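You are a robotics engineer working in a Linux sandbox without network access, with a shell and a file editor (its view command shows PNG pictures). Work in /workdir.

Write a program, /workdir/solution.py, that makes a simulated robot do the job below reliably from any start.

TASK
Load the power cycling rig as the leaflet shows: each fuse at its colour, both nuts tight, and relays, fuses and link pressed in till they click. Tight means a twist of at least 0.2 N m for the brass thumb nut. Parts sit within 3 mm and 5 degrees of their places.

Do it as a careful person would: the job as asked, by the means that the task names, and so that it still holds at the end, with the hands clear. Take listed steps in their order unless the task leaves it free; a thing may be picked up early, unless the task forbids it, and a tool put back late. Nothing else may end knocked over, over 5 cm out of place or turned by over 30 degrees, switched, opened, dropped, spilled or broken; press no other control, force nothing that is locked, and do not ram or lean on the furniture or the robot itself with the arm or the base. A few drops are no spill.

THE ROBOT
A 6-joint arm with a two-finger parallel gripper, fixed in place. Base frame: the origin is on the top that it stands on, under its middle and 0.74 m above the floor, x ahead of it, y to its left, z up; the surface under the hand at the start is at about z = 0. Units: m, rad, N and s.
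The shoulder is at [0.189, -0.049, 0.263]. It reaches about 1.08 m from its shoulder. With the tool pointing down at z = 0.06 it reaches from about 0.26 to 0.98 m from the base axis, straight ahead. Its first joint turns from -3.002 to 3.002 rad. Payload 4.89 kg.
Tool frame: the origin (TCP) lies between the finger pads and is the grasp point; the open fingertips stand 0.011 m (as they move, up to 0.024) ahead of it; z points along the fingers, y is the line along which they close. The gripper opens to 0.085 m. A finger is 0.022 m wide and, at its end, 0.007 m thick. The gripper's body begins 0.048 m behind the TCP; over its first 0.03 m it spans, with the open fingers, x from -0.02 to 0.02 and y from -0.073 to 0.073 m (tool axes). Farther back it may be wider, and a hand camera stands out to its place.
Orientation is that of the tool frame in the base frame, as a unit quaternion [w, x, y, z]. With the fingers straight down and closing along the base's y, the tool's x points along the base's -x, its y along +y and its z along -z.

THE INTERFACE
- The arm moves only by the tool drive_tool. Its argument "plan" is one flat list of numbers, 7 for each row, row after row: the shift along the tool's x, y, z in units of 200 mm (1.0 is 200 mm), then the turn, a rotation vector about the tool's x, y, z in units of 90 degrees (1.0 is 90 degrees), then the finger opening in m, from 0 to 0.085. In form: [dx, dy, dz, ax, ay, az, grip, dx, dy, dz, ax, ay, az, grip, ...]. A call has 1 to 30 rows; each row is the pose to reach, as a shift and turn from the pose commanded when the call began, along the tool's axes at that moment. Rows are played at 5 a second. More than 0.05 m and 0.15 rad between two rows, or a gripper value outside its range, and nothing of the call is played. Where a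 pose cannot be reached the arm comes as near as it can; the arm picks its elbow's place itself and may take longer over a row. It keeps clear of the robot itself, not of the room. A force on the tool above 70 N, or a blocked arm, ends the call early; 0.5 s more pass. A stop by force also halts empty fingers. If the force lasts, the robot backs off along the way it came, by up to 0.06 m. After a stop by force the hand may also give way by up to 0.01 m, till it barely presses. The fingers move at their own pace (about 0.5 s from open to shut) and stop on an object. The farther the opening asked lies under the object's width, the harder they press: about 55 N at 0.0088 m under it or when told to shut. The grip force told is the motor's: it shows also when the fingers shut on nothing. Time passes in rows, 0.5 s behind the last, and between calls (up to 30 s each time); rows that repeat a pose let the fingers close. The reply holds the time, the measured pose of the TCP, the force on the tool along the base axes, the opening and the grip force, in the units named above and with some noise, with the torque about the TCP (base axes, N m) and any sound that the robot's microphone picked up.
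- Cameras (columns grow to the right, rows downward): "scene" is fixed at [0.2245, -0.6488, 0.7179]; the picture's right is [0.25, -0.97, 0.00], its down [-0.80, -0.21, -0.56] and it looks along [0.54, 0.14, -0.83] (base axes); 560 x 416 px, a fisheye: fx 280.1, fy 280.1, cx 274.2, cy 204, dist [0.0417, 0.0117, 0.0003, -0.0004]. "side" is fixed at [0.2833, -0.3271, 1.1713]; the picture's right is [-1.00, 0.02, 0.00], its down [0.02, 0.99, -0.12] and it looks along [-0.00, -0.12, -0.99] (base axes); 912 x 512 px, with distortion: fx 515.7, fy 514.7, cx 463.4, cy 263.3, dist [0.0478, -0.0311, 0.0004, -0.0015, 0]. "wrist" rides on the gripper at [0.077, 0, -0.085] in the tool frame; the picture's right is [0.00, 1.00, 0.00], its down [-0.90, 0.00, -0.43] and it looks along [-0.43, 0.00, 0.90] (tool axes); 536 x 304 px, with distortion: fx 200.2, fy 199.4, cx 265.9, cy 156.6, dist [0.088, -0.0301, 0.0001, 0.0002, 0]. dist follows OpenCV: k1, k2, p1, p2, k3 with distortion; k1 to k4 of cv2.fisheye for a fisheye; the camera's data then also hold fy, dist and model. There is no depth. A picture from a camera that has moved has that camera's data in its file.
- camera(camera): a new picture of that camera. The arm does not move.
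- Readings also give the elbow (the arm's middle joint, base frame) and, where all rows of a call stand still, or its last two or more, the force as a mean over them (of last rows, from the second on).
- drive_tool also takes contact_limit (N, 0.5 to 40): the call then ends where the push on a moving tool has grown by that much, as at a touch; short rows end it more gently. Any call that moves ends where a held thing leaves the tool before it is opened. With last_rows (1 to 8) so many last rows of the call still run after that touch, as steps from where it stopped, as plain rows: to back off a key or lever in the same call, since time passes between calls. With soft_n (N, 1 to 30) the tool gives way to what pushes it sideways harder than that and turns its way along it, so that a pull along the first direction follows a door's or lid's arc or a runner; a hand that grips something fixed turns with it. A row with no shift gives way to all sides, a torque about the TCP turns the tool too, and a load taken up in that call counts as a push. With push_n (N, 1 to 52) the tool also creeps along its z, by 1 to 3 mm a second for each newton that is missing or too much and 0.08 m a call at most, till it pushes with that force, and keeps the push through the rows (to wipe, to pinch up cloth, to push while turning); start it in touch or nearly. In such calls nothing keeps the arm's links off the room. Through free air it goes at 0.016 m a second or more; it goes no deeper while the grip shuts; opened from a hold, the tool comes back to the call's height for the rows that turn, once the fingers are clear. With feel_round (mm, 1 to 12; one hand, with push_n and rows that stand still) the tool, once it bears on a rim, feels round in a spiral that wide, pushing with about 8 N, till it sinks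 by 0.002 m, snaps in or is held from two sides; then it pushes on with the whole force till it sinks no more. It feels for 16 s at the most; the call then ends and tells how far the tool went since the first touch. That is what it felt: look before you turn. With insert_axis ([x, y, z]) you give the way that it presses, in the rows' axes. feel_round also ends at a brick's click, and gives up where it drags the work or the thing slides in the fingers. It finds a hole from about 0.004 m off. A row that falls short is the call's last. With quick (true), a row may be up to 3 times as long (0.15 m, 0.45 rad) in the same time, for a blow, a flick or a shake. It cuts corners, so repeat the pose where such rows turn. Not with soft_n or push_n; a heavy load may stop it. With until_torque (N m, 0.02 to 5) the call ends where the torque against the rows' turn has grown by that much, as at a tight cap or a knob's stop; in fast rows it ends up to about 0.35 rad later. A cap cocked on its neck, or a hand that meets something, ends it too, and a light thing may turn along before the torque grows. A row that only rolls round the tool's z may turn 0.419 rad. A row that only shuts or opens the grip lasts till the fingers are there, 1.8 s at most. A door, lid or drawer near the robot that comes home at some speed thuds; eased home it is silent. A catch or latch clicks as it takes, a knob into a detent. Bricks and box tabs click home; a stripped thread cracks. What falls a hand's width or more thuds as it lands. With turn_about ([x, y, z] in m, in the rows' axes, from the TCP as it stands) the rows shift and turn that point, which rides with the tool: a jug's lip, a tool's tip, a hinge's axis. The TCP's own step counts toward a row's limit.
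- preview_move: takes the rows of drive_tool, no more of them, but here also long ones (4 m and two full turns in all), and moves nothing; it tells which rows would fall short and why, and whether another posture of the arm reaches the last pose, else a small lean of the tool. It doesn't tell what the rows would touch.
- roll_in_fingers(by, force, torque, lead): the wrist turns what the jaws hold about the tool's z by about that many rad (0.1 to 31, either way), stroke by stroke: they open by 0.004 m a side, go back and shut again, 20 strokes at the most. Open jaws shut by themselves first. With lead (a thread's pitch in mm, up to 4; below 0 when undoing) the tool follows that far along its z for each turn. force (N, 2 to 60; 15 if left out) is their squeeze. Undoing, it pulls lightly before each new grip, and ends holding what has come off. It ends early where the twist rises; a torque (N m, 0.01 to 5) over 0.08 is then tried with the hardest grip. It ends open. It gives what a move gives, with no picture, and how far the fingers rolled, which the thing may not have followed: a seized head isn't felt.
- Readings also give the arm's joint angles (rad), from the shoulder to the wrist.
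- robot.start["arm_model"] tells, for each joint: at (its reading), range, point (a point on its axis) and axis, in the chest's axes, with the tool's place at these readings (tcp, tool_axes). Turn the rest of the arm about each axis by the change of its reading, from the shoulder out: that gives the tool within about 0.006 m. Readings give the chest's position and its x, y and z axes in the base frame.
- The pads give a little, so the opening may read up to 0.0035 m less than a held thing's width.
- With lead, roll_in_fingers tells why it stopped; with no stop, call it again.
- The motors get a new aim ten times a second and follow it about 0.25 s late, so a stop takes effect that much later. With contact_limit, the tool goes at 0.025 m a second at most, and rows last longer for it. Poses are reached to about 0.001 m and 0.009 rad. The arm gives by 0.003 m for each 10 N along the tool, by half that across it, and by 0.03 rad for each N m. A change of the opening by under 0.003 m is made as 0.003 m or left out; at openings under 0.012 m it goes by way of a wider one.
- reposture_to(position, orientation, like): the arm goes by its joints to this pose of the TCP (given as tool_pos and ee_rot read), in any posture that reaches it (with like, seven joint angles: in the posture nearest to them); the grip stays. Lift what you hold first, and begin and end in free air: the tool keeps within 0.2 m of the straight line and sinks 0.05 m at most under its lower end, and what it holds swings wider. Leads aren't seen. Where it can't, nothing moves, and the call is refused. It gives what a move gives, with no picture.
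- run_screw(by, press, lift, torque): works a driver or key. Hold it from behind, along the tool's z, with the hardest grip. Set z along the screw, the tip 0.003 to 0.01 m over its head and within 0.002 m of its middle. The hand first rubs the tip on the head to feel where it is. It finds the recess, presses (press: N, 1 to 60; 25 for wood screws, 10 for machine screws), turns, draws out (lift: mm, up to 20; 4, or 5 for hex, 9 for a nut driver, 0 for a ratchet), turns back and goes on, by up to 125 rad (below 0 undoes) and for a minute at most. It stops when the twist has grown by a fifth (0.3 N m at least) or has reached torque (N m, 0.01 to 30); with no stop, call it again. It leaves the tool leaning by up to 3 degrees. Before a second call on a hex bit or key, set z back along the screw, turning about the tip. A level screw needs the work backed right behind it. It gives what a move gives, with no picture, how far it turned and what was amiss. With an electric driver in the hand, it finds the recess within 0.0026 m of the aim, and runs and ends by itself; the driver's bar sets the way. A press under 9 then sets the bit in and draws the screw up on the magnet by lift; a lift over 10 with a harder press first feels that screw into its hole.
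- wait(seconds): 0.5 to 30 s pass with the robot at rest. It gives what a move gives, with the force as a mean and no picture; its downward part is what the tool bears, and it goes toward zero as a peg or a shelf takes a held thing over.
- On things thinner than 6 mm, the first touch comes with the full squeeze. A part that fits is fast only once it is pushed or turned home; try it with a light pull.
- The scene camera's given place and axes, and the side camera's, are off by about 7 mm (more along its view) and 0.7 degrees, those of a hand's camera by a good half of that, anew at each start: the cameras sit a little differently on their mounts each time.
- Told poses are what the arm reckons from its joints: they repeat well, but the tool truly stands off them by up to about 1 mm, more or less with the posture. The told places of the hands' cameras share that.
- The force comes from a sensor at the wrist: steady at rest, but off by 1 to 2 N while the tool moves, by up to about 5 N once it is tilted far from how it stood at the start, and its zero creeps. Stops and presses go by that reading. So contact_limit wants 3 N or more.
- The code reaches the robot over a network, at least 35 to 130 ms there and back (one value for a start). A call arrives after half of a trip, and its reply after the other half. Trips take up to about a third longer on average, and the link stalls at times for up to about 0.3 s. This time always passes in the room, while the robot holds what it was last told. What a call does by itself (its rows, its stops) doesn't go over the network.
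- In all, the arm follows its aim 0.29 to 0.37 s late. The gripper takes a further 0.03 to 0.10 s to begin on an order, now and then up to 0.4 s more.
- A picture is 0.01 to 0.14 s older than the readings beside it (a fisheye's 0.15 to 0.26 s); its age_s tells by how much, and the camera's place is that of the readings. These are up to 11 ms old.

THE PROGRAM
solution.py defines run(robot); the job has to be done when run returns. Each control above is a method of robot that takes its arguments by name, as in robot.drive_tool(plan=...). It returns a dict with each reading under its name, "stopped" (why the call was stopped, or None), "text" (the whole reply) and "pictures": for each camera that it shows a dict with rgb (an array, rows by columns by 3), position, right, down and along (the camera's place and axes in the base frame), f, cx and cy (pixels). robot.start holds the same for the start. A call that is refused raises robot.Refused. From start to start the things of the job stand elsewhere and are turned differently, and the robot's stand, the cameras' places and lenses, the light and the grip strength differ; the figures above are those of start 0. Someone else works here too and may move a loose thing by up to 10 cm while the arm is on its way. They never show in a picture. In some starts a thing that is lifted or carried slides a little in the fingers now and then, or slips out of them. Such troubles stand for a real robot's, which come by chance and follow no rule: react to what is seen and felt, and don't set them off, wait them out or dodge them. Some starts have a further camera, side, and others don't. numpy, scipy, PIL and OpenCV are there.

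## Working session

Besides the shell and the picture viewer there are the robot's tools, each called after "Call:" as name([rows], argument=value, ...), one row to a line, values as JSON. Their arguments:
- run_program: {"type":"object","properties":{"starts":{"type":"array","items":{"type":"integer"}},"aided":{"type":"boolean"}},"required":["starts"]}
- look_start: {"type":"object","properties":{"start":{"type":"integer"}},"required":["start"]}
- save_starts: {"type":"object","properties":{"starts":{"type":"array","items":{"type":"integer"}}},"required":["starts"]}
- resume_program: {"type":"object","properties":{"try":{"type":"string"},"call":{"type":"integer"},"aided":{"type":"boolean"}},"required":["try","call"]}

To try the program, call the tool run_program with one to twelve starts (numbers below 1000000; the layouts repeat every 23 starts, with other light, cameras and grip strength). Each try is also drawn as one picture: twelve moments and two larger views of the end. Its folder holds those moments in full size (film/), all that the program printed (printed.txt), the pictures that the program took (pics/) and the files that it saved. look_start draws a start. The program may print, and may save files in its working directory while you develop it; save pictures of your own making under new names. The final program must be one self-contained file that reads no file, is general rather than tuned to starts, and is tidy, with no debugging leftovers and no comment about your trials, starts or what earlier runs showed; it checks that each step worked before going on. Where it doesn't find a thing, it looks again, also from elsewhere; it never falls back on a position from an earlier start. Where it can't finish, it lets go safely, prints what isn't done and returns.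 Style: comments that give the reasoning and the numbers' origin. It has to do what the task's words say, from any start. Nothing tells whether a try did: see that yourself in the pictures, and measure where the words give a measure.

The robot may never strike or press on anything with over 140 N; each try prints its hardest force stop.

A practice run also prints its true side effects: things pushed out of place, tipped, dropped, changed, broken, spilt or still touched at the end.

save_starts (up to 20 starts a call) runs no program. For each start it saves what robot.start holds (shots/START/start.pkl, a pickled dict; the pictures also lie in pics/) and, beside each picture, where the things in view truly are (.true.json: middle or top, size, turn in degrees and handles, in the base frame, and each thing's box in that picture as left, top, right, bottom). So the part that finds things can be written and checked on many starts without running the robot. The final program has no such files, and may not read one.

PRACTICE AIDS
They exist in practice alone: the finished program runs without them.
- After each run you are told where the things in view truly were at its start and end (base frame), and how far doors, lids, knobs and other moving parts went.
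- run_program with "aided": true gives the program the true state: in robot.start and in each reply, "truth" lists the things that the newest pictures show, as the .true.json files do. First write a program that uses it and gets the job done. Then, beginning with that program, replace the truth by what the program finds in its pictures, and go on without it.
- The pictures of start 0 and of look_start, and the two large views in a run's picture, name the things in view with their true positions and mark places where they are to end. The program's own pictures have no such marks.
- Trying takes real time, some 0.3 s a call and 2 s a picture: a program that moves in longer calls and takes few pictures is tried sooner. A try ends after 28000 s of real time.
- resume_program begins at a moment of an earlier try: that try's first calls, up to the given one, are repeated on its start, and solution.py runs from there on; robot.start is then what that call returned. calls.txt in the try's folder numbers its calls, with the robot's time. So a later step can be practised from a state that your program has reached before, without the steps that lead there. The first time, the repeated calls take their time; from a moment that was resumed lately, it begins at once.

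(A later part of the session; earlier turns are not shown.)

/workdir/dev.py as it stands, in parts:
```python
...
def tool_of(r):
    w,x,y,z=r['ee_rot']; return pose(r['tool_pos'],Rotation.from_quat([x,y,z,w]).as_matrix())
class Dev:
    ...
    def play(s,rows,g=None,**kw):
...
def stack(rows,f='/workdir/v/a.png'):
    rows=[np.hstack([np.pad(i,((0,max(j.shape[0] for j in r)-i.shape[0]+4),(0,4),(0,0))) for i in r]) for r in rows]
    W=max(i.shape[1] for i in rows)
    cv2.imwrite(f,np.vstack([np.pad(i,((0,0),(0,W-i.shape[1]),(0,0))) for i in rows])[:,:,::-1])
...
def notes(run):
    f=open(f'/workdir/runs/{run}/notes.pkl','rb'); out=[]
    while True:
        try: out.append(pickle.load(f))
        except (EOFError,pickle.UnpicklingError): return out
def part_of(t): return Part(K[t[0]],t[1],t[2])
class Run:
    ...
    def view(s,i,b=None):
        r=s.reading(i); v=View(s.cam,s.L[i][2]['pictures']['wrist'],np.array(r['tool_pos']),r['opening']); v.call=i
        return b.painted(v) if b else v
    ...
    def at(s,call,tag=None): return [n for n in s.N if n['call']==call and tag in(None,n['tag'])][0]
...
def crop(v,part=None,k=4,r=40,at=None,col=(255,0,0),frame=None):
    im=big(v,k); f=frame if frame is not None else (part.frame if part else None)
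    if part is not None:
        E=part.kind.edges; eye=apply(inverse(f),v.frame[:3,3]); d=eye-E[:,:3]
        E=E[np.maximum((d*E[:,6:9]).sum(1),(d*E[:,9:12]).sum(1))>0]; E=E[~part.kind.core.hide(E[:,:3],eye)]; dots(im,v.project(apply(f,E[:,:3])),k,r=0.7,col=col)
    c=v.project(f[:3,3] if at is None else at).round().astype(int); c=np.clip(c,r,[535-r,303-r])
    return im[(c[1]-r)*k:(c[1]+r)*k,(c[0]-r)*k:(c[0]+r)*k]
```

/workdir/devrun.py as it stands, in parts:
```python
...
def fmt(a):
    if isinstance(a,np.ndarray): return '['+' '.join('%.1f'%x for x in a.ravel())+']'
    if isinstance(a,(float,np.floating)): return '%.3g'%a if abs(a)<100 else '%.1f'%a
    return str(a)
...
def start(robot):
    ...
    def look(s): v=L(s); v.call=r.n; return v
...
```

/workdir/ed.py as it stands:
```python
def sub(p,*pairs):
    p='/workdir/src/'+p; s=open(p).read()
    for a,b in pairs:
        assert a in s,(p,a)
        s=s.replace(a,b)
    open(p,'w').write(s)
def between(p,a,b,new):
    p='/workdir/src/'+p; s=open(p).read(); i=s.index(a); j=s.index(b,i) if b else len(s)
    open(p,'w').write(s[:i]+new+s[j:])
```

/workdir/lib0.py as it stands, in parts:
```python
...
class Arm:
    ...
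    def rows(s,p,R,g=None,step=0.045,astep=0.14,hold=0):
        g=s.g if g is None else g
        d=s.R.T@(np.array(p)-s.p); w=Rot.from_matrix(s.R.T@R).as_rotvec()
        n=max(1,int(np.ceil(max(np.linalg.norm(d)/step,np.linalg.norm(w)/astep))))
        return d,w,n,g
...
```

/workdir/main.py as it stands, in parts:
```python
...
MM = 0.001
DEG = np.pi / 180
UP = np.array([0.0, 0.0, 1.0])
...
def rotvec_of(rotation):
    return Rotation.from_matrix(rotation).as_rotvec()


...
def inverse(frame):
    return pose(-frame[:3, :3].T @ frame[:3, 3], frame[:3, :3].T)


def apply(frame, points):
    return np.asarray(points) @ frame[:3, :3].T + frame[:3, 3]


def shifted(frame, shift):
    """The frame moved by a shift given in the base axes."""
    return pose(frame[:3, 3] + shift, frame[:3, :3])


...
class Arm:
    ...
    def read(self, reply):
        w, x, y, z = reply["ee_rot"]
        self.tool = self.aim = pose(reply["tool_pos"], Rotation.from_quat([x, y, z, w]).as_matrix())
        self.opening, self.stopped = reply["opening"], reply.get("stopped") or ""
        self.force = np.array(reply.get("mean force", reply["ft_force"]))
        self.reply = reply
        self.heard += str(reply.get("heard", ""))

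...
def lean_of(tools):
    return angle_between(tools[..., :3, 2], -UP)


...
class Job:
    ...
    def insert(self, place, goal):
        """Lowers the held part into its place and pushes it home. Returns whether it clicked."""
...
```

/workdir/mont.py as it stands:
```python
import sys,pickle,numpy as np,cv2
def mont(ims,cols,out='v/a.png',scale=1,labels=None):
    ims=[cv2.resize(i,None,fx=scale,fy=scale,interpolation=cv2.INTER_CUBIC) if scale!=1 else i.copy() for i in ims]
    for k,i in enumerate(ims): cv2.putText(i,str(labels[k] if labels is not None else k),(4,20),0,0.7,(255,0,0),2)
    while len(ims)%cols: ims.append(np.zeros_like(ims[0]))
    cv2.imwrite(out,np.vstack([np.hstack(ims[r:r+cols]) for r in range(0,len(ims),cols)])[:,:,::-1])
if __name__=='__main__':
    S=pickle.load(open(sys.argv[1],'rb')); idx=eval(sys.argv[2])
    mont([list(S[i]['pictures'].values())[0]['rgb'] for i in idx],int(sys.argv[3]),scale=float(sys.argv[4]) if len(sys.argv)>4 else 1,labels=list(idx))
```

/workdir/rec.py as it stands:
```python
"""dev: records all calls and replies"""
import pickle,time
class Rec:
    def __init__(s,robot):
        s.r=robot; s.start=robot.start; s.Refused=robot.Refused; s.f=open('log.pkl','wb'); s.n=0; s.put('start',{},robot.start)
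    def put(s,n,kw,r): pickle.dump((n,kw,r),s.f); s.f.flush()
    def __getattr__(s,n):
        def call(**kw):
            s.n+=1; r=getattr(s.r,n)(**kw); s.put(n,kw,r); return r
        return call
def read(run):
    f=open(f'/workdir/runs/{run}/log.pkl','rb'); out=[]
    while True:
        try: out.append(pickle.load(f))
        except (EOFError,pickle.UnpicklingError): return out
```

Call:
run_program(starts=[38,39,40,41,42,43])

```text
start 38: the program ran to its end; ended at 204 s after 134 calls; force stops 0; side effects: none; picture: runs/017_start38/film.png
truly, at the start (base frame, m): test module middle [0.193, -0.815, 0.015], turned 139.0 degrees; heat sink middle [0.367, -0.375, 0.019], turned 64.0 degrees; test module middle [0.296, -0.777, 0.015], turned -42.0 degrees; heat sink middle [0.213, -0.665, 0.019], turned 74.0 degrees; test module middle [0.198, -0.715, 0.015], turned 2.0 degrees; heat sink middle [0.365, -0.54, 0.019], turned 27.0 degrees; test module middle [0.402, -0.783, 0.012], turned -71.0 degrees; heat sink middle [0.278, -0.865, 0.019], turned -67.0 degrees; clamp bar middle [0.314, -0.49, 0.021], turned 90.0 degrees; plug-in relay middle [0.22, -0.311, 0.016], turned -39.0 degrees; orange fuse middle [0.377, -0.196, 0.013], turned -97.0 degrees; plug-in relay middle [0.255, -0.262, 0.016], turned -109.0 degrees; yellow fuse middle [0.352, -0.312, 0.026], turned 90.0 degrees; plug-in relay middle [0.253, -0.209, 0.016], turned -177.0 degrees; red fuse middle [0.351, -0.103, 0.008], turned -179.0 degrees; plug-in relay middle [0.226, -0.099, 0.012], turned -84.0 degrees
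truly, at the end (base frame, m): test module middle [0.193, -0.815, 0.015], turned 139.0 degrees; heat sink middle [0.367, -0.375, 0.019], turned 64.0 degrees; test module middle [0.296, -0.777, 0.015], turned -42.0 degrees; heat sink middle [0.213, -0.665, 0.019], turned 74.0 degrees; test module middle [0.198, -0.715, 0.015], turned 2.0 degrees; heat sink middle [0.365, -0.54, 0.019], turned 27.0 degrees; test module middle [0.402, -0.783, 0.012], turned -71.0 degrees; heat sink middle [0.278, -0.865, 0.019], turned -67.0 degrees; clamp bar middle [0.314, -0.49, 0.021], turned 90.0 degrees; plug-in relay middle [0.203, -0.574, 0.051], turned -91.0 degrees; orange fuse middle [0.377, -0.196, 0.013], turned -97.0 degrees; plug-in relay middle [0.184, -0.411, 0.046], turned -102.0 degrees; yellow fuse middle [0.352, -0.312, 0.026], turned 90.0 degrees; plug-in relay middle [0.253, -0.209, 0.016], turned -177.0 degrees; red fuse middle [0.351, -0.103, 0.008], turned -179.0 degrees; plug-in relay middle [0.226, -0.099, 0.012], turned -85.0 degrees
Setback: the part slipped out of the fingers.
Setback: the hand can't get a close view.
Setback: the hand can't get a close view.
Setback: the hand can't get a close view.
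Setback: the hand can't get a close view.
Setback: the hand can't get a close view.
Setback: the hand can't get a close view.
Setback: the hand can't get a close view.
Setback: the hand can't get a close view.
Setback: the hand can't get a close view.
Setback: the hand can't get a close view.
Setback: the hand can't get a close view.
Setback: the hand can't get a close view.
Setback: the hand can't get a close view.
Not done: ["channel 2's relay", "channel 3's relay", "channel 4's relay", "channel 1's orange fuse", "channel 2's yellow fuse", "channel 3's red fuse", "channel 4's green fuse", 'the link']

start 39: the program ran to its end; ended at 533 s after 446 calls; force stops 0; side effects: none; picture: runs/017_start39/film.png
truly, at the start (base frame, m): test module middle [0.376, -0.832, 0.011], turned -3.0 degrees; heat sink middle [0.279, -0.651, 0.019], turned -101.0 degrees; test module middle [0.422, -0.734, 0.015], turned -127.0 degrees; heat sink middle [0.45, -0.816, 0.016], turned -179.0 degrees; test module middle [0.286, -0.809, 0.015], turned -94.0 degrees; heat sink middle [0.341, -0.763, 0.019], turned -44.0 degrees; test module middle [0.41, -0.641, 0.015], turned -135.0 degrees; heat sink middle [0.268, -0.758, 0.019], turned 1.0 degrees; clamp bar middle [0.364, -0.44, 0.021], turned 90.0 degrees; plug-in relay middle [0.367, -0.243, 0.016], turned -138.0 degrees; orange fuse middle [0.388, -0.113, 0.021], turned 2.0 degrees; plug-in relay middle [0.314, -0.224, 0.016], turned -7.0 degrees; yellow fuse middle [0.439, -0.277, 0.013], turned -69.0 degrees; plug-in relay middle [0.303, -0.147, 0.016], turned 9.0 degrees; red fuse middle [0.448, -0.101, 0.01], turned -143.0 degrees; plug-in relay middle [0.318, -0.073, 0.016], turned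 -138.0 degrees
truly, at the end (base frame, m): test module middle [0.376, -0.832, 0.011], turned -2.0 degrees; heat sink middle [0.279, -0.651, 0.019], turned -101.0 degrees; test module middle [0.422, -0.734, 0.015], turned -127.0 degrees; heat sink middle [0.45, -0.816, 0.016], turned -180.0 degrees; test module middle [0.286, -0.809, 0.015], turned -94.0 degrees; heat sink middle [0.341, -0.763, 0.019], turned -44.0 degrees; test module middle [0.41, -0.641, 0.015], turned -135.0 degrees; heat sink middle [0.268, -0.758, 0.019], turned 1.0 degrees; clamp bar middle [0.364, -0.44, 0.021], turned 90.0 degrees; plug-in relay middle [0.251, -0.524, 0.05], turned -90.0 degrees; orange fuse middle [0.388, -0.113, 0.02], turned 2.0 degrees; plug-in relay middle [0.248, -0.438, 0.04], turned -87.0 degrees; yellow fuse middle [0.439, -0.277, 0.013], turned -69.0 degrees; plug-in relay middle [0.253, -0.468, 0.051], turned -91.0 degrees; red fuse middle [0.448, -0.101, 0.01], turned -143.0 degrees; plug-in relay middle [0.285, -0.245, 0.016], turned 180.0 degrees
Setback: the fingers didn't close on the relay.
Setback: the rig isn't where it was.
Setback: a pose was out of reach.
Setback: a part isn't where it was.
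Not done: ["channel 3's relay", "channel 4's relay", "channel 1's orange fuse", "channel 2's yellow fuse", "channel 3's red fuse", "channel 4's green fuse", 'the link']

start 40: the program ran to its end; ended at 548 s after 392 calls; force stops 0; side effects: none; picture: runs/017_start40/film.png
truly, at the start (base frame, m): test module middle [0.341, -0.761, 0.015], turned 93.0 degrees; heat sink middle [0.266, -0.711, 0.019], turned 9.0 degrees; test module middle [0.342, -0.671, 0.015], turned 93.0 degrees; heat sink middle [0.233, -0.797, 0.019], turned 29.0 degrees; test module middle [0.245, -0.865, 0.015], turned -14.0 degrees; heat sink middle [0.29, -0.771, 0.019], turned 105.0 degrees; test module middle [0.452, -0.792, 0.012], turned 24.0 degrees; heat sink middle [0.332, -0.839, 0.019], turned 180.0 degrees; clamp bar middle [0.364, -0.49, 0.021], turned 90.0 degrees; plug-in relay middle [0.345, -0.312, 0.026], turned 90.0 degrees; orange fuse middle [0.402, -0.198, 0.026], turned 90.0 degrees; plug-in relay middle [0.267, -0.243, 0.016], turned 91.0 degrees; yellow fuse middle [0.427, -0.355, 0.013], turned 53.0 degrees; plug-in relay middle [0.296, -0.196, 0.016], turned -42.0 degrees; red fuse middle [0.371, -0.141, 0.013], turned 12.0 degrees; plug-in relay middle [0.263, -0.13, 0.016], turned 148.0 degrees
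truly, at the end (base frame, m): test module middle [0.341, -0.761, 0.015], turned 93.0 degrees; heat sink middle [0.266, -0.711, 0.019], turned 9.0 degrees; test module middle [0.342, -0.671, 0.015], turned 93.0 degrees; heat sink middle [0.233, -0.797, 0.019], turned 29.0 degrees; test module middle [0.245, -0.865, 0.015], turned -14.0 degrees; heat sink middle [0.29, -0.771, 0.019], turned 105.0 degrees; test module middle [0.452, -0.792, 0.012], turned 24.0 degrees; heat sink middle [0.332, -0.839, 0.019], turned 180.0 degrees; clamp bar middle [0.364, -0.49, 0.021], turned 90.0 degrees; plug-in relay middle [0.225, -0.577, 0.042], turned 46.0 degrees; orange fuse middle [0.402, -0.198, 0.026], turned 90.0 degrees; plug-in relay middle [0.253, -0.518, 0.051], turned -91.0 degrees; yellow fuse middle [0.427, -0.355, 0.013], turned 53.0 degrees; plug-in relay middle [0.253, -0.574, 0.051], turned -90.0 degrees; red fuse middle [0.371, -0.141, 0.013], turned 12.0 degrees; plug-in relay middle [0.251, -0.463, 0.05], turned -91.0 degrees
Setback: channel 1's relay doesn't go in.
Setback: a part isn't where it was.
Setback: a part isn't where it was.
Setback: the hand can't get a close view.
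Setback: the hand can't get a close view.
Setback: the hand can't get a close view.
Setback: the hand can't get a close view.
Not done: ["channel 4's relay", "channel 1's orange fuse", "channel 2's yellow fuse", "channel 3's red fuse", "channel 4's green fuse", 'the link']

start 41: the program ran to its end; ended at 939 s after 667 calls; force stops 0; side effects: none; picture: runs/017_start41/film.png
truly, at the start (base frame, m): test module middle [0.264, -0.787, 0.015], turned 65.0 degrees; heat sink middle [0.357, -0.811, 0.019], turned -74.0 degrees; test module middle [0.448, -0.79, 0.012], turned 94.0 degrees; heat sink middle [0.304, -0.711, 0.019], turned 65.0 degrees; test module middle [0.28, -0.644, 0.015], turned 89.0 degrees; heat sink middle [0.421, -0.48, 0.019], turned 158.0 degrees; test module middle [0.418, -0.74, 0.015], turned -17.0 degrees; heat sink middle [0.417, -0.601, 0.019], turned -124.0 degrees; clamp bar middle [0.364, -0.44, 0.021], turned 90.0 degrees; plug-in relay middle [0.345, -0.262, 0.026], turned 90.0 degrees; orange fuse middle [0.452, -0.18, 0.009], turned -42.0 degrees; plug-in relay middle [0.295, -0.226, 0.016], turned -98.0 degrees; yellow fuse middle [0.425, -0.273, 0.013], turned -86.0 degrees; plug-in relay middle [0.276, -0.138, 0.016], turned -2.0 degrees; red fuse middle [0.426, -0.12, 0.013], turned -103.0 degrees; plug-in relay middle [0.334, -0.048, 0.008], turned 89.0 degrees
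truly, at the end (base frame, m): test module middle [0.199, -0.411, 0.043], turned -90.0 degrees; heat sink middle [0.195, -0.411, 0.066], turned 116.0 degrees; test module middle [0.199, -0.356, 0.043], turned 89.0 degrees; heat sink middle [0.137, -0.453, 0.019], turned -91.0 degrees; test module middle [0.199, -0.524, 0.043], turned 90.0 degrees; heat sink middle [0.199, -0.465, 0.064], turned 90.0 degrees; test module middle [0.199, -0.468, 0.043], turned 90.0 degrees; heat sink middle [0.199, -0.524, 0.061], turned 90.0 degrees; clamp bar middle [0.364, -0.44, 0.021], turned 90.0 degrees; plug-in relay middle [0.345, -0.262, 0.026], turned 90.0 degrees; orange fuse middle [0.453, -0.18, 0.009], turned -42.0 degrees; plug-in relay middle [0.295, -0.226, 0.016], turned -98.0 degrees; yellow fuse middle [0.425, -0.273, 0.013], turned -86.0 degrees; plug-in relay middle [0.276, -0.138, 0.016], turned -2.0 degrees; red fuse middle [0.426, -0.12, 0.013], turned -103.0 degrees; plug-in relay middle [0.334, -0.048, 0.008], turned 89.0 degrees
Setback: channel 2's heat sink doesn't go in.
Setback: channel 2's heat sink doesn't go in.
Not done: ["channel 3's heat sink", "channel 4's heat sink", 'the clamp bar', 'nut 1', 'nut 2', "channel 1's relay", "channel 2's relay", "channel 3's relay", "channel 4's relay", "channel 1's orange fuse", "channel 2's yellow fuse", "channel 3's red fuse", "channel 4's green fuse", 'the link']

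start 42: the program ran to its end; ended at 1507 s after 735 calls; force stops 2, the hardest at 95 N; side effects: none; picture: runs/017_start42/film.png
truly, at the start (base frame, m): test module middle [0.299, -0.817, 0.015], turned 2.0 degrees; heat sink middle [0.381, -0.749, 0.019], turned -71.0 degrees; test module middle [0.438, -0.747, 0.015], turned -20.0 degrees; heat sink middle [0.32, -0.931, 0.016], turned 86.0 degrees; test module middle [0.495, -0.85, 0.014], turned 70.0 degrees; heat sink middle [0.358, -0.857, 0.019], turned 104.0 degrees; test module middle [0.462, -0.926, 0.013], turned -93.0 degrees; heat sink middle [0.3, -0.734, 0.019], turned 166.0 degrees; clamp bar middle [0.414, -0.54, 0.021], turned 90.0 degrees; plug-in relay middle [0.395, -0.362, 0.026], turned 90.0 degrees; orange fuse middle [0.452, -0.248, 0.026], turned 90.0 degrees; plug-in relay middle [0.342, -0.343, 0.016], turned 174.0 degrees; yellow fuse middle [0.428, -0.362, 0.013], turned -79.0 degrees; plug-in relay middle [0.31, -0.271, 0.016], turned -72.0 degrees; red fuse middle [0.492, -0.224, 0.012], turned 63.0 degrees; plug-in relay middle [0.395, -0.191, 0.026], turned 90.0 degrees
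truly, at the end (base frame, m): test module middle [0.25, -0.623, 0.043], turned 90.0 degrees; heat sink middle [0.25, -0.623, 0.061], turned -90.0 degrees; test module middle [0.25, -0.567, 0.043], turned 90.0 degrees; heat sink middle [0.245, -0.735, 0.019], turned -149.0 degrees; test module middle [0.249, -0.455, 0.043], turned -90.0 degrees; heat sink middle [0.249, -0.62, 0.083], turned -90.0 degrees; test module middle [0.25, -0.511, 0.043], turned 90.0 degrees; heat sink middle [0.249, -0.622, 0.105], turned -86.0 degrees; clamp bar middle [0.414, -0.54, 0.021], turned 90.0 degrees; plug-in relay middle [0.395, -0.362, 0.026], turned 90.0 degrees; orange fuse middle [0.452, -0.248, 0.026], turned 90.0 degrees; plug-in relay middle [0.342, -0.344, 0.016], turned 174.0 degrees; yellow fuse middle [0.428, -0.362, 0.013], turned -79.0 degrees; plug-in relay middle [0.31, -0.271, 0.016], turned -72.0 degrees; red fuse middle [0.497, -0.224, 0.01], turned 69.0 degrees; plug-in relay middle [0.395, -0.191, 0.026], turned 90.0 degrees
Setback: the heat sink has slid too far in the fingers.
Setback: channel 1's heat sink doesn't go in.
Setback: channel 1's heat sink doesn't go in.
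Setback: channel 1's heat sink doesn't go in.
Setback: channel 1's heat sink doesn't go in.
Setback: channel 1's heat sink doesn't go in.
Setback: channel 1's heat sink doesn't go in.
Setback: channel 1's heat sink doesn't go in.
Setback: channel 1's heat sink doesn't go in.
Setback: the hand met something.
Setback: channel 1's heat sink doesn't go in.
Setback: channel 1's heat sink doesn't go in.
Setback: the fingers met something beside the heat sink.
Setback: the heat sink has slid too far in the fingers.
Setback: the hand met something.
Not done: ["channel 1's heat sink", "channel 2's heat sink", "channel 3's heat sink", "channel 4's heat sink", 'the clamp bar', 'nut 1', 'nut 2', "channel 1's relay", "channel 2's relay", "channel 3's relay", "channel 4's relay", "channel 1's orange fuse", "channel 2's yellow fuse", "channel 3's red fuse", "channel 4's green fuse", 'the link']

start 43: the program ran to its end; ended at 1563 s after 1185 calls; force stops 0; side effects: pc link is still touched; picture: runs/017_start43/film.png
truly, at the start (base frame, m): test module middle [0.4, -0.919, 0.015], turned -88.0 degrees; heat sink middle [0.257, -0.805, 0.019], turned -12.0 degrees; test module middle [0.425, -0.783, 0.015], turned 91.0 degrees; heat sink middle [0.291, -0.907, 0.019], turned -179.0 degrees; test module middle [0.433, -0.603, 0.015], turned 142.0 degrees; heat sink middle [0.358, -0.726, 0.019], turned 38.0 degrees; test module middle [0.234, -0.858, 0.015], turned -146.0 degrees; heat sink middle [0.239, -0.751, 0.019], turned -175.0 degrees; clamp bar middle [0.364, -0.54, 0.021], turned 90.0 degrees; plug-in relay middle [0.284, -0.36, 0.016], turned -1.0 degrees; orange fuse middle [0.448, -0.258, 0.01], turned -12.0 degrees; plug-in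 relay middle [0.371, -0.3, 0.016], turned -5.0 degrees; yellow fuse middle [0.373, -0.35, 0.013], turned -79.0 degrees; plug-in relay middle [0.278, -0.285, 0.016], turned 162.0 degrees; red fuse middle [0.385, -0.143, 0.008], turned 67.0 degrees; plug-in relay middle [0.303, -0.198, 0.016], turned 172.0 degrees
truly, at the end (base frame, m): test module middle [0.2, -0.456, 0.043], turned 90.0 degrees; heat sink middle [0.199, -0.568, 0.061], turned -90.0 degrees; test module middle [0.199, -0.567, 0.043], turned 90.0 degrees; heat sink middle [0.199, -0.456, 0.061], turned -90.0 degrees; test module middle [0.199, -0.623, 0.043], turned 90.0 degrees; heat sink middle [0.198, -0.624, 0.061], turned 90.0 degrees; test module middle [0.199, -0.511, 0.043], turned 89.0 degrees; heat sink middle [0.199, -0.511, 0.061], turned 90.0 degrees; clamp bar middle [0.199, -0.54, 0.076], turned 90.0 degrees; plug-in relay middle [0.252, -0.568, 0.051], turned -91.0 degrees; orange fuse middle [0.295, -0.624, 0.05], turned -90.0 degrees; plug-in relay middle [0.273, -0.456, 0.042], turned -90.0 degrees; yellow fuse middle [0.295, -0.568, 0.05], turned -90.0 degrees; plug-in relay middle [0.252, -0.624, 0.051], turned -91.0 degrees; red fuse middle [0.296, -0.512, 0.054], turned -90.0 degrees; plug-in relay middle [0.275, -0.509, 0.044], turned -90.0 degrees
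Setback: the module isn't where it was.
Setback: the rig isn't where it was.
Setback: the green fuse has slid too far in the fingers.
Setback: the arm has no way to carry the link.
Not done: ['the link']
```

```bash
cd /workdir; sed -n '3p;12p;40p' mon.txt
tail -1 runs/017_start43/notes.txt | cut -c1-60; grep -v -e pregrasp -e ' grip ' runs/017_start43/notes.txt | awk '/clamp bar/{p=1} p' | cut -d' ' -f1,4- | sed 's/stopped in row//; s/: the force on the tool.*//; s/it sank and bears again.*m / /' | cut -c1-130
```

```text
775 t1287 r3446 TROUBLE the arm has no way to carry the link
283 close clamp bar 1.19 [118.9 -0.1 20.7] [-0.1 0.2 0.1] 0.852
290 move the clamp bar 16.7 10.1 10
293 hover [-0.2 0.3 0.0] 0.792 [-0.3 -0.0 -0.5] [-0.0 0.9 0.1]
295 touch [0.2 -0.1 1.7] [0.3 0.0 -0.8]  2: th
296 pushed [0.4 -0.6 1.0] [0.7 1.7 9.8]  
308 inspect the clamp bar 0.742 [0.1 -0.2 -0.7] [0.2 0.0 -0.0]
317 close nut 1.11 [189.0 100.9 17.1] [0.2 -0.0 0.3] 1.07
324 move nut 1 18.7 1.07 0
327 hover [0.2 -0.5 0.0] 0.807 [0.1 0.0 0.6] [-0.0 0.2 0.0]
329 touch [0.1 -0.3 3.2] [0.2 -1.0 -1.5]  1: th
330 pushed [0.1 -0.3 3.2] [0.4 0.2 0.3]  1
332 hover [0.2 -0.1 0.0] 0.837 [-0.2 0.0 0.1] [0.0 -0.4 -0.0]
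334 touch [-0.1 -0.4 2.9] [0.6 -0.7 -1.8]  1: th
335 pushed [-0.1 -0.4 2.9] [0.4 0.0 0.4]  1
346 close nut 1.04 [178.8 -159.1 17.1] [-0.2 0.0 0.9] 2.67
353 move nut 2 18.4 2.67 0
356 hover [-0.2 0.2 0.0] 0.806 [-0.2 0.0 0.3] [0.0 1.2 -0.0]
358 touch [-0.4 0.1 2.9] [0.7 1.1 0.6]  1: th
359 pushed [-0.4 0.1 2.9] [0.4 0.5 0.7]  1
366 rolled 12 False 91.1 [-0.3 0.3 0.0]  
368 rolled 12 False 89.2 [-0.1 -0.1 0.1]  
370 rolled 8.03 False 87.9 [-0.1 -0.1 0.3]  
377 rolled 12 False 91.1 [-0.0 -0.2 -0.6]  
379 rolled 12 False 89.2 [1.8 -1.0 -0.6]  
381 rolled 12 False 87.3 [0.2 -0.2 0.7]  
383 rolled 0.157 True 87.2 [0.7 -0.1 0.6] the twist at the wrist rose to the torque asked for 
390 rolled 6.27 True 86.9 [0.0 -0.1 0.2] the twist at the wrist rose to the torque asked for 
397 rolled 0.367 True 87.2 [0.3 -0.3 -0.2] the twist at the wrist rose to the torque asked for 
408 inspect nut 1 0.451 [-0.5 -0.2 0.4] [1.1 0.1 0.0]
408 inspect nut 2 0.354 [0.1 -0.2 0.2] [0.2 -0.7 0.0]
417 close relay 1.02 [33.1 254.9 16.0] [0.2 -0.3 0.3] 90.5
424 move channel 1's relay 17.7 25.5 65
427 hover [0.1 0.3 0.0] 0.771 [0.1 0.0 -0.1] [-0.0 0.8 0.0]
429 touch [-0.0 0.2 8.1] [-0.5 2.2 -0.3]  1: th
430 felt [4.2 -0.8 -2.5] [0.8 1.9 9.7]  3: it sank and bears again, or is h snap
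441 close relay 1.11 [38.9 180.2 16.1] [-0.1 0.0 0.4] 90.1
449 move channel 2's relay 17 30.1 60
452 hover [0.4 -0.6 0.0] 0.902 [-0.1 0.0 -0.5] [-0.0 0.4 0.0]
454 touch [0.3 -0.1 7.8] [2.2 1.3 -0.4]  1: th
455 felt [4.3 -0.8 -2.0] [0.7 2.0 9.8]  3: it sank and bears again, or is h snap
466 close relay 1.12 [58.6 341.8 16.0] [0.2 -0.1 0.3] 89.4
491 move None 20.2 10.6 10
505 close relay 1.06 [25.2 224.2 16.2] [0.2 -0.1 0.0] 90.4
512 move channel 3's relay 19 30.4 60
515 hover [-0.2 0.4 0.0] 0.894 [-0.1 0.0 -0.5] [-0.0 0.0 0.0]
517 touch [-0.1 0.5 8.4] [-0.8 1.5 -0.4]  1: th
518 felt [4.5 -1.2 3.5] [0.9 1.8 8.1]  
524 press_home [-0.1 0.0 -3.4] [0.1 1.3 0.7]  
534 close relay 1.1 [126.1 240.2 15.9] [0.0 -0.2 0.2] 90.2
542 move channel 4's relay 10.6 25.2 65
545 hover [0.1 0.3 0.0] 0.743 [0.3 0.0 -0.5] [-0.0 1.0 0.0]
547 touch [0.5 -0.0 8.2] [-1.2 1.9 0.0]  1: th
548 felt [7.0 -2.5 3.3] [0.0 2.6 6.8]  
553 TROUBLE the rig isn't where it was 
564 inspect channel 1's relay 0.441 [-0.2 -0.9 0.8] [2.1 -0.2 0.8]
564 inspect channel 2's relay 0.466 [-0.7 -0.7 1.1] [-4.1 -0.3 0.4]
564 inspect channel 3's relay 0.222 [0.3 -0.5 -1.1] [-0.5 0.1 0.5]
564 inspect channel 4's relay 0.261 [0.6 -0.4 -0.8] [0.0 -1.7 1.9]
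573 close green fuse 1.05 [216.0 224.9 6.8] [2.7 -0.3 -0.0] 71.6
580 move channel 4's green fuse 16.2 36.7 35
583 hover [0.1 -0.2 0.0] 0.886 [2.5 0.0 -3.6] [-0.0 -0.4 0.0]
583 TROUBLE the green fuse has slid too far in the fingers 
595 close yellow fuse 1.26 [128.5 190.2 12.5] [0.1 0.2 0.1] 90.7
602 move channel 2's yellow fuse 12.9 25.7 65
605 hover [-0.4 -0.2 0.0] 0.763 [0.2 0.1 0.0] [0.0 1.0 -0.1]
607 touch [0.2 -0.3 9.8] [0.3 1.8 -0.4]  2: th
608 felt [2.8 -0.8 -2.8] [0.7 2.9 13.2]  3: it sank and bears again, or is h snap
619 close orange fuse 1.18 [204.8 282.0 9.3] [-0.2 0.3 -0.1] 87.6
626 move channel 1's orange fuse 11.1 29.3 65
629 hover [0.0 -0.0 0.0] 0.777 [-0.0 0.1 0.1] [-0.0 0.8 -0.1]
631 touch [0.5 -0.3 6.4] [-0.9 1.5 -3.2]  2: th
632 pressed [0.9 -0.4 -0.4] [-2.2 5.7 16.0]  snap
643 close red fuse 1.03 [139.6 398.4 8.4] [0.0 1.6 0.3] 85.5
651 move None 19.8 12.3 5
665 close red fuse 1.18 [25.6 224.7 12.8] [-0.1 0.1 0.0] 89.7
673 move channel 3's red fuse 11.7 34.7 55
677 hover [0.3 0.0 0.0] 0.898 [0.0 0.2 0.1] [-0.0 0.3 0.1]
679 touch [0.3 -0.3 6.9] [0.1 1.1 -2.7]  2: th
680 pressed [2.8 -0.6 2.8] [0.8 6.6 21.3]  
687 press_home [2.2 -0.3 2.7] [0.9 7.6 26.7]  
730 close green fuse 1.18 [114.7 63.4 15.1] [0.2 -0.0 0.3] 70.1
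737 move channel 4's green fuse 16.6 30.2 40
740 hover [-0.0 -0.0 0.0] 0.873 [-3.1 -0.0 2.8] [0.0 -1.8 0.0]
742 touch [-0.4 -0.7 5.7] [0.2 0.3 -0.7]  2: th
743 pressed [-0.7 -0.9 -4.0] [0.1 1.4 13.5]  snap
755 inspect channel 1's orange fuse 0.713 [-0.6 -0.0 -0.0] [0.0 0.7 0.6]
755 inspect channel 2's yellow fuse 0.758 [-0.5 0.0 0.4] [0.1 0.3 0.3]
755 inspect channel 3's red fuse 0.318 [-0.3 -0.2 1.6] [-1.2 0.5 -0.7]
755 inspect channel 4's green fuse 0.658 [-0.6 0.3 0.2] [-0.7 0.3 0.2]
765 close link 0.733 [212.7 39.7 10.7] [0.0 -0.1 -0.8] 65.6
772 move the link 18.1 11.7 55
775 TROUBLE the arm has no way to carry the link 
```

```bash
cd /workdir; cat mon.txt | head -3; cat > t19.py <<'E'
from dev import *
R=Run('017_start43'); rows=[[],[]]
for call in (427,515,545):
    n=R.at(call,'hover'); v=R.view(call); a,b=[part_of(t) for t in n['keep'][:2]]
    rows[0]+=[crop(v,b,4,54,frame=v.tool@b.frame)]
n=R.at(564,'inspect'); p=part_of(n['keep'][0])
for _,i in n['keep'][1]:
    v=R.view(i); rows[1].append(crop(v,p,4,54,frame=n['rig']@p.frame,at=apply(n['rig'],[0.006,-0.056,0.04])))
stack(rows)
for i in (428,429,430,431,516,517,518,519,546,547,548):
    n,kw,r=R.L[i]; print(i,r['time'],r['tool_pos'],'lean %.1f'%(lean_of(tool_of(r))/DEG),r['ft_force'],r['wrist_torque'],r['opening'],r.get('the tool went since the first touch'),(r['stopped'] or '')[:60])
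E
python3 t19.py
```

```text
bash: line 130: setsid: command not found
428 850.5 [0.2724, -0.6234, 0.0745] lean 64.3 [-1.1, 2.1, 0.2] [-0.08, -0.09, 0.27] 0.0229 None 
429 851.7 [0.2721, -0.6229, 0.0695] lean 64.3 [-0.5, 2.2, -0.3] [-0.08, 0.02, 0.28] 0.0229 None stopped in row 1: the force on the tool changed by as much a
430 861.9 [0.2763, -0.6239, 0.0589] lean 73.5 [-1.6, 2.7, 4.1] [-0.05, 0.16, 0.29] 0.0229 [0.0037, -0.0006, -0.0088] stopped in row 3: it sank and bears again, or is held from t
431 863.6 [0.2763, -0.6239, 0.0589] lean 73.4 [-0.9, 2.5, -0.5] [-0.06, 0.07, 0.33] 0.0295 None 
516 957.3 [0.2714, -0.5119, 0.0757] lean 59.5 [-0.6, 1.9, -0.2] [-0.08, 0.0, 0.23] 0.0229 None 
517 958.6 [0.2717, -0.5109, 0.0714] lean 59.5 [-0.8, 1.5, -0.4] [-0.06, 0.01, 0.17] 0.0229 None stopped in row 1: the force on the tool changed by as much a
518 975.9 [0.2763, -0.5126, 0.0665] lean 67.4 [2.3, 9.1, 8.0] [0.05, 0.24, 0.21] 0.0229 [0.0038, -0.0012, -0.0035] 
519 978.0 [0.2764, -0.5126, 0.067] lean 67.5 [-0.3, 2.4, -0.2] [-0.08, 0.04, 0.3] 0.0295 None 
546 1013.0 [0.2803, -0.4554, 0.0714] lean 64.2 [-0.6, 2.8, -0.4] [-0.12, 0.01, 0.37] 0.0229 None 
547 1014.3 [0.2807, -0.4553, 0.0666] lean 64.2 [-1.2, 1.9, 0.0] [-0.06, -0.07, 0.23] 0.0229 None stopped in row 1: the force on the tool changed by as much a
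548 1031.6 [0.2872, -0.4578, 0.0617] lean 65.9 [-0.3, 3.5, 16.9] [-0.08, 0.48, 0.21] 0.0229 [0.0065, -0.0021, -0.0032] 
```

View /workdir/v/a.png

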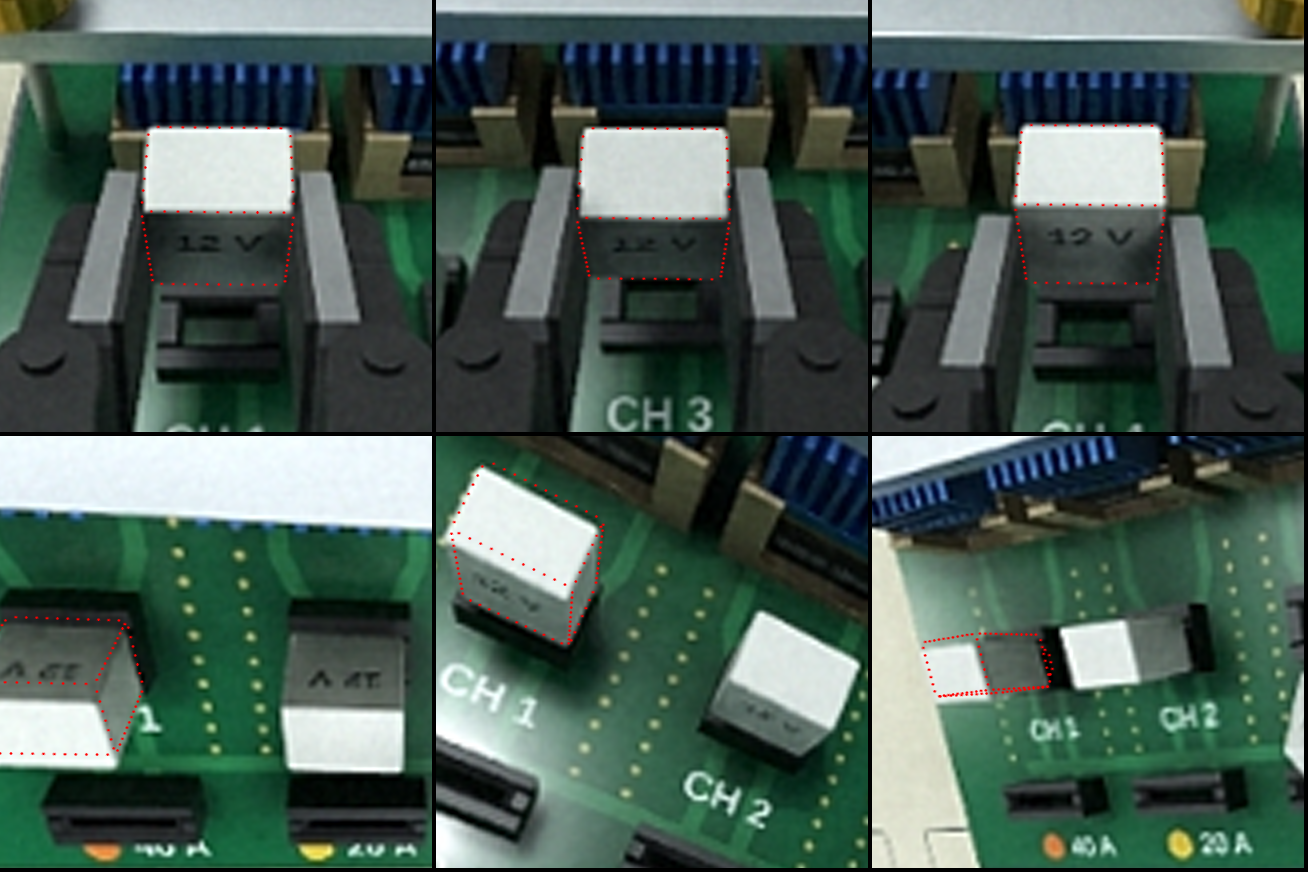

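```bash
cd /workdir; cat > show.sh <<'E'
grep -v -e pregrasp -e ' grip ' runs/$1/notes.txt | cut -d' ' -f1,4- | sed 's/stopped in row//; s/: the force on the tool.*//; s/it sank and bears again, or is h/sank/' | cut -c1-120 | awk -v a=${2:-0} -v b=${3:-99999} '$1>=a && $1<=b'
E
for s in 38 39 40; do echo == $s; bash show.sh 017_start$s | head -22; done; nohup bash mon.sh > mon.txt 2>&1 &
```

```text
== 38
59 close relay 0.867 [25.0 178.9 16.1] [0.0 0.2 0.4] 90.5
67 move channel 1's relay 13 25.5 65
70 hover [-0.2 0.2 0.0] 0.793 [2.0 0.1 -3.4] [-0.0 0.9 0.0]
72 touch [-0.1 0.3 10.1] [-1.0 -2.8 1.2]  1: th
73 felt [5.8 -0.7 -0.1] [1.5 -2.2 18.7]  3: sank snap
85 close relay 0.85 [59.7 227.9 16.1] [-0.2 0.0 -0.1] 88.6
93 move None 21 11.4 10
108 close relay 0.902 [39.5 195.1 16.1] [-0.4 -0.0 -0.4] 89.9
116 move channel 2's relay 17.6 29.9 60
118 TROUBLE the part slipped out of the fingers  10: the held thing left the tool; the commanded pose is now the measure
120 TROUBLE the hand can't get a close view 
121 TROUBLE the hand can't get a close view 
122 TROUBLE the hand can't get a close view 
123 TROUBLE the hand can't get a close view 
124 TROUBLE the hand can't get a close view 
125 TROUBLE the hand can't get a close view 
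126 TROUBLE the hand can't get a close view 
127 TROUBLE the hand can't get a close view 
128 TROUBLE the hand can't get a close view 
129 TROUBLE the hand can't get a close view 
130 TROUBLE the hand can't get a close view 
131 TROUBLE the hand can't get a close view 
== 39
59 close relay 0.956 [69.0 216.3 15.5] [-0.3 0.0 -0.3] 90.6
66 TROUBLE the fingers didn't close on the relay 
77 close relay 0.993 [121.9 197.0 15.6] [52.8 -19.3 0.1] 90.6
87 move None 17.4 4.47 5
102 close relay 0.905 [-34.4 -195.9 15.8] [-0.0 -0.3 -0.1] 90.3
110 move channel 1's relay 18.4 30.3 60
114 hover [-0.0 0.1 0.0] 0.882 [0.8 0.0 -2.6] [-0.0 0.7 0.0]
116 touch [1.6 0.2 8.3] [6.0 -0.7 2.0]  1: th
117 felt [5.7 0.2 -0.7] [4.3 -0.1 12.9]  3: sank 
124 press_home [-3.4 -0.7 -0.5] [-6.9 6.9 25.8]  snap
135 close relay 0.975 [58.5 293.5 15.4] [0.3 0.0 -0.6] 90.7
142 move channel 2's relay 16.8 30.7 60
145 hover [0.3 -0.0 0.0] 0.935 [0.8 0.0 -2.7] [-0.0 0.8 0.0]
147 touch [0.7 -0.4 9.4] [6.6 -1.1 0.9]  1: th
148 felt [4.6 -0.3 -0.1] [4.8 -0.4 14.0]  3: sank snap
159 close relay 0.945 [-6.3 263.3 15.7] [-0.1 0.3 0.1] 90.9
166 move channel 3's relay 15.9 25.9 65
169 hover None 0.833 [-0.3 -0.0 -0.7] [0.0 -0.3 -0.0]
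169 TROUBLE the rig isn't where it was 
181 TROUBLE a pose was out of reach 
197 TROUBLE a part isn't where it was 
214 close relay 1.08 [72.3 367.3 15.7] [-0.3 0.0 -0.3] 89.3
== 40
59 close relay 0.87 [100.7 178.0 25.6] [0.5 -0.1 0.0] 1.68
66 move channel 1's relay 25.9 5.3 5
69 hover [0.2 -0.2 0.0] 0.719 [-2.6 -0.0 2.9] [0.0 -0.4 -0.0]
71 touch [0.0 -0.0 4.4] [-0.1 -0.1 1.7]  1: th
72 pressed [-0.2 -0.4 4.2] [-2.0 7.9 27.6]  
74 hover [0.0 0.2 0.0] 0.804 [2.7 0.0 -3.1] [0.0 0.4 0.0]
76 touch [0.2 -1.1 7.7] [0.5 -0.3 1.9]  1: th
77 felt [-1.0 -0.0 4.4] [1.0 1.0 10.9]  3: sank 
79 hover [-0.1 0.1 0.0] 0.801 [-0.0 0.0 0.0] [-0.0 0.1 0.0]
81 touch [-0.0 -1.3 7.5] [0.4 0.4 1.7]  1: th
82 felt [-1.7 -0.3 6.3] [0.7 1.1 11.2]  3: sank 
83 TROUBLE channel 1's relay doesn't go in 
95 close relay 0.983 [51.1 293.7 16.1] [0.0 -0.2 0.5] 90.1
103 move channel 1's relay 18.3 30.1 60
106 hover [0.1 0.2 0.0] 0.859 [0.2 -0.0 0.1] [0.0 0.6 -0.0]
108 touch [0.3 -0.3 11.5] [-2.4 -1.3 0.3]  1: th
109 felt [4.2 -0.7 -2.4] [-2.2 -0.5 13.3]  3: sank snap
121 close relay 1.02 [21.8 246.7 15.7] [-0.1 -0.1 -0.1] 90.6
128 move channel 2's relay 17.9 35.6 55
132 hover [-0.1 0.0 0.0] 0.846 [-0.2 0.0 -0.3] [-0.0 0.6 0.0]
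134 touch [-0.3 -0.5 7.4] [-2.7 -1.0 1.3]  1: th
135 felt [3.7 -1.0 -2.2] [-1.3 0.4 16.6]  3: sank snap
```

```bash
cd /workdir; cat >> devrun.py <<'E'
def resumed(robot,run,call):
    """a Job in the state of the last note at or before the call"""
    import dev
    N=[n for n in dev.notes(run) if n['call']<=call]; n=N[-1]; st=dev.rec.read(run)[0][2]
    r=start(robot); now=r.start; r.start=st; job=main.Job(r); r.start=now; arm,b=job.arm,job.bench
    L=dev.rec.read(run); i=call
    while L[i][0] in('camera','preview_move'): i-=1
    arm.read(L[i][2]); arm.grip=next(l[1]['plan'][6] for l in L[i::-1] if l[0]=='drive_tool')
    arm.camera.mount_error,arm.camera.white=n['mount'],n['white']; b.rig,b.mat=n['rig'],n['mat']
    b.loose=[dev.part_of(t) for t in n['loose']]; b.fitted=[dev.part_of(t) for t in n['fitted']]; job.filled=dict(zip(n['filled'],b.fitted))
    job.held=dev.part_of(n['held']) if n['held'] else None
    return job,n
E
cat > solution.py <<'E'
import sys
sys.path.insert(0,'/workdir')
from devrun import *
from dev import *
def run(robot):
    job,n=resumed(robot,'017_start40',107); arm=job.arm
    held=part_of(n['keep'][1]); seat=n['rig']@n['keep'][2]@inverse(held.frame)
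    def say(t):
        r=arm.reply; d=rotvec_of(arm.tool[:3,:3]@seat[:3,:3].T)/DEG
        print(t,'%.1f'%r['time'],fmt((arm.tool-seat)[:3,3]/MM),fmt(d),fmt(arm.force),fmt(np.array(r['wrist_torque'])*10),arm.stopped[:30],r.get('heard',''))
    cmd=[arm.tool]
    def go(T,n=3,**k):
        arm.aim=cmd[0]; arm.play([T]*n,**k); cmd[0]=T
    say('start')
    for h in (13,11,9,8,7,6,5,4,3,2,1,0,-2,-4,-6,-8,-10,-12):
        go(shifted(seat,UP*h*MM)); say('h%d'%h)
        if 'snap' in arm.heard or arm.force[2]>50: break
    arm.look()
E
```

```text
(no output)
```

Call:
resume_program(try="017_start40", call=107)

```text
start 40: the program ran to its end; ended at 184 s after 19 calls; force stops 0; side effects: pc relay3 is still touched; picture: runs/018_start40/film.png
truly, at the start (base frame, m): test module middle [0.341, -0.761, 0.015], turned 93.0 degrees; heat sink middle [0.266, -0.711, 0.019], turned 9.0 degrees; test module middle [0.342, -0.671, 0.015], turned 93.0 degrees; heat sink middle [0.233, -0.797, 0.019], turned 29.0 degrees; test module middle [0.245, -0.865, 0.015], turned -14.0 degrees; heat sink middle [0.29, -0.771, 0.019], turned 105.0 degrees; test module middle [0.452, -0.792, 0.012], turned 24.0 degrees; heat sink middle [0.332, -0.839, 0.019], turned 180.0 degrees; clamp bar middle [0.364, -0.49, 0.021], turned 90.0 degrees; plug-in relay middle [0.345, -0.312, 0.026], turned 90.0 degrees; orange fuse middle [0.402, -0.198, 0.026], turned 90.0 degrees; plug-in relay middle [0.267, -0.243, 0.016], turned 91.0 degrees; yellow fuse middle [0.427, -0.355, 0.013], turned 53.0 degrees; plug-in relay middle [0.296, -0.196, 0.016], turned -42.0 degrees; red fuse middle [0.371, -0.141, 0.013], turned 12.0 degrees; plug-in relay middle [0.263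, -0.13, 0.016], turned 148.0 degrees
truly, at the end (base frame, m): test module middle [0.341, -0.761, 0.015], turned 93.0 degrees; heat sink middle [0.266, -0.711, 0.019], turned 9.0 degrees; test module middle [0.342, -0.671, 0.015], turned 93.0 degrees; heat sink middle [0.233, -0.797, 0.019], turned 29.0 degrees; test module middle [0.245, -0.865, 0.015], turned -14.0 degrees; heat sink middle [0.29, -0.771, 0.019], turned 105.0 degrees; test module middle [0.452, -0.792, 0.012], turned 24.0 degrees; heat sink middle [0.332, -0.839, 0.019], turned 180.0 degrees; clamp bar middle [0.364, -0.49, 0.021], turned 90.0 degrees; plug-in relay middle [0.228, -0.572, 0.046], turned 59.0 degrees; orange fuse middle [0.402, -0.198, 0.026], turned 90.0 degrees; plug-in relay middle [0.267, -0.243, 0.016], turned 91.0 degrees; yellow fuse middle [0.427, -0.355, 0.013], turned 53.0 degrees; plug-in relay middle [0.254, -0.577, 0.057], turned -90.0 degrees; red fuse middle [0.371, -0.141, 0.013], turned 12.0 degrees; plug-in relay middle [0.263, -0.13, 0.016], turned 148.0 degrees
start 159.1 [0.2 -0.3 12.8] [-0.1 0.3 0.2] [-2.6 -1.2 0.7] [1.6 -3.3 -1.0]  
h13 160.6 [0.0 -0.4 12.7] [-0.0 -0.4 0.0] [-2.6 -1.4 -0.4] [1.6 -1.9 -1.3]  
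h11 162.0 [-0.1 0.3 11.5] [-0.1 -0.2 0.1] [-2.2 -1.7 2.0] [1.4 -1.3 -0.9]  
h9 163.4 [0.2 -0.0 11.1] [-0.1 0.1 0.1] [-2.8 -0.5 7.5] [1.5 1.0 -0.4]  
h8 164.7 [0.2 0.1 11.0] [-0.2 0.1 0.2] [-2.4 -1.7 8.8] [1.2 0.9 -0.2]  
h7 166.1 [0.4 -0.2 11.0] [-0.2 0.2 0.2] [-2.6 -1.4 11.5] [1.4 2.1 -0.4]  
h6 167.5 [0.4 -0.3 10.9] [-0.2 0.4 0.2] [-3.0 -0.5 14.6] [1.9 3.3 -1.1]  
h5 168.8 [0.5 -0.5 10.8] [-0.1 0.6 0.1] [-3.4 0.5 17.7] [2.1 3.5 -1.1]  
h4 170.2 [0.6 -0.7 10.6] [-0.1 0.9 0.1] [-3.7 1.1 20.6] [2.5 4.8 -1.6]  
h3 171.5 [0.8 -0.9 10.6] [-0.1 1.0 0.1] [-3.9 1.7 23.4] [2.6 5.9 -1.7]  
h2 172.9 [0.9 -1.2 10.4] [-0.2 1.2 0.2] [-4.1 2.0 26.0] [2.8 7.3 -1.7]  
h1 174.3 [1.1 -1.4 10.1] [-0.1 1.4 0.2] [-4.2 2.4 28.5] [2.8 7.6 -1.5]  
h0 175.6 [1.1 -1.6 10.0] [-0.2 1.4 0.1] [-3.1 1.1 30.4] [2.8 8.2 -1.6]  
h-2 177.0 [1.2 -2.1 9.8] [-0.3 1.5 0.3] [-3.0 1.2 32.9] [2.7 8.9 -1.2]  
h-4 178.4 [2.0 -2.6 8.5] [-0.2 1.7 -0.0] [-2.8 0.4 36.5] [2.9 8.4 -1.3]  
h-6 179.7 [3.0 -2.9 7.0] [-0.3 1.5 0.2] [0.4 -0.2 38.0] [2.1 8.9 -0.6]  
h-8 181.1 [4.5 -2.8 4.3] [-0.3 1.4 0.2] [2.8 -1.4 36.0] [2.0 8.1 -0.2]  
h-10 182.4 [4.9 -3.3 3.4] [-0.5 1.4 0.1] [4.6 -0.1 37.8] [1.3 8.6 -0.5]  
h-12 183.8 [5.0 -3.2 3.3] [-0.7 1.5 0.1] [3.8 2.9 44.1] [0.5 9.0 -1.2]
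```

```bash
cd /workdir; sed -i "s/resumed(robot,'017_start40',107)/resumed(robot,'017_start39',114)/; s/held=part_of(n\['keep'\]\[1\])/held=part_of(n['keep'][0])/; s/    say('start')/    arm.slide(shifted(seat,UP*0.02)); arm.slide(shifted(seat,UP*0.013)); cmd[0]=arm.aim; say('start')/; s/for h in (13,11,9,8,7,6,5,4,3,2,1,0,-2,-4,-6,-8,-10,-12)/for h in (11,9,8,7,6,5,4,3,2,0,-2,-4,-6,-8,-10,-12)/" solution.py; python3 - <<'E'
from dev import *
R=Run('017_start40')
for i in range(70,90):
    n,kw,r=R.L[i]
    if n=='drive_tool': print(i,r['tool_pos'],r['ft_force'],r['opening'],(r['stopped'] or '')[:50],r.get('heard',''))
E
```

```text
70 [0.2514, -0.5704, 0.0856] [0.1, -0.1, 0.5] 0.016  
71 [0.2513, -0.5704, 0.0766] [-0.1, -0.1, 1.7] 0.016 stopped in row 1: the force on the tool changed by 
72 [0.2511, -0.5708, 0.0764] [-3.2, 11.3, 41.3] 0.016  
73 [0.2515, -0.5703, 0.0839] [0.1, 0.5, 0.3] 0.016  
75 [0.2513, -0.5734, 0.0827] [0.5, 0.5, 0.3] 0.016  
76 [0.2515, -0.5741, 0.077] [0.5, -0.3, 1.9] 0.016 stopped in row 1: the force on the tool changed by 
77 [0.2503, -0.573, 0.0737] [0.6, 1.0, 4.4] 0.016 stopped in row 3: it sank and bears again, or is h 
78 [0.25, -0.5723, 0.0968] [-0.7, 0.7, 0.2] 0.016  
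80 [0.2521, -0.5732, 0.0829] [-0.5, -0.3, 0.4] 0.016  
81 [0.2512, -0.5741, 0.0768] [0.4, 0.4, 1.7] 0.016 stopped in row 1: the force on the tool changed by 
82 [0.2495, -0.5731, 0.0756] [0.7, -0.1, 3.3] 0.016 stopped in row 3: it sank and bears again, or is h 
83 [0.2495, -0.5728, 0.099] [0.1, -0.3, 0.0] 0.016  
84 [0.2498, -0.5728, 0.13] [1.3, 0.3, -0.3] 0.016  
85 [0.2496, -0.5731, 0.135] [-0.1, 0.5, -0.1] 0.016  
87 [0.3377, -0.2046, 0.0829] [1.3, -0.5, 0.6] 0.0853  
```

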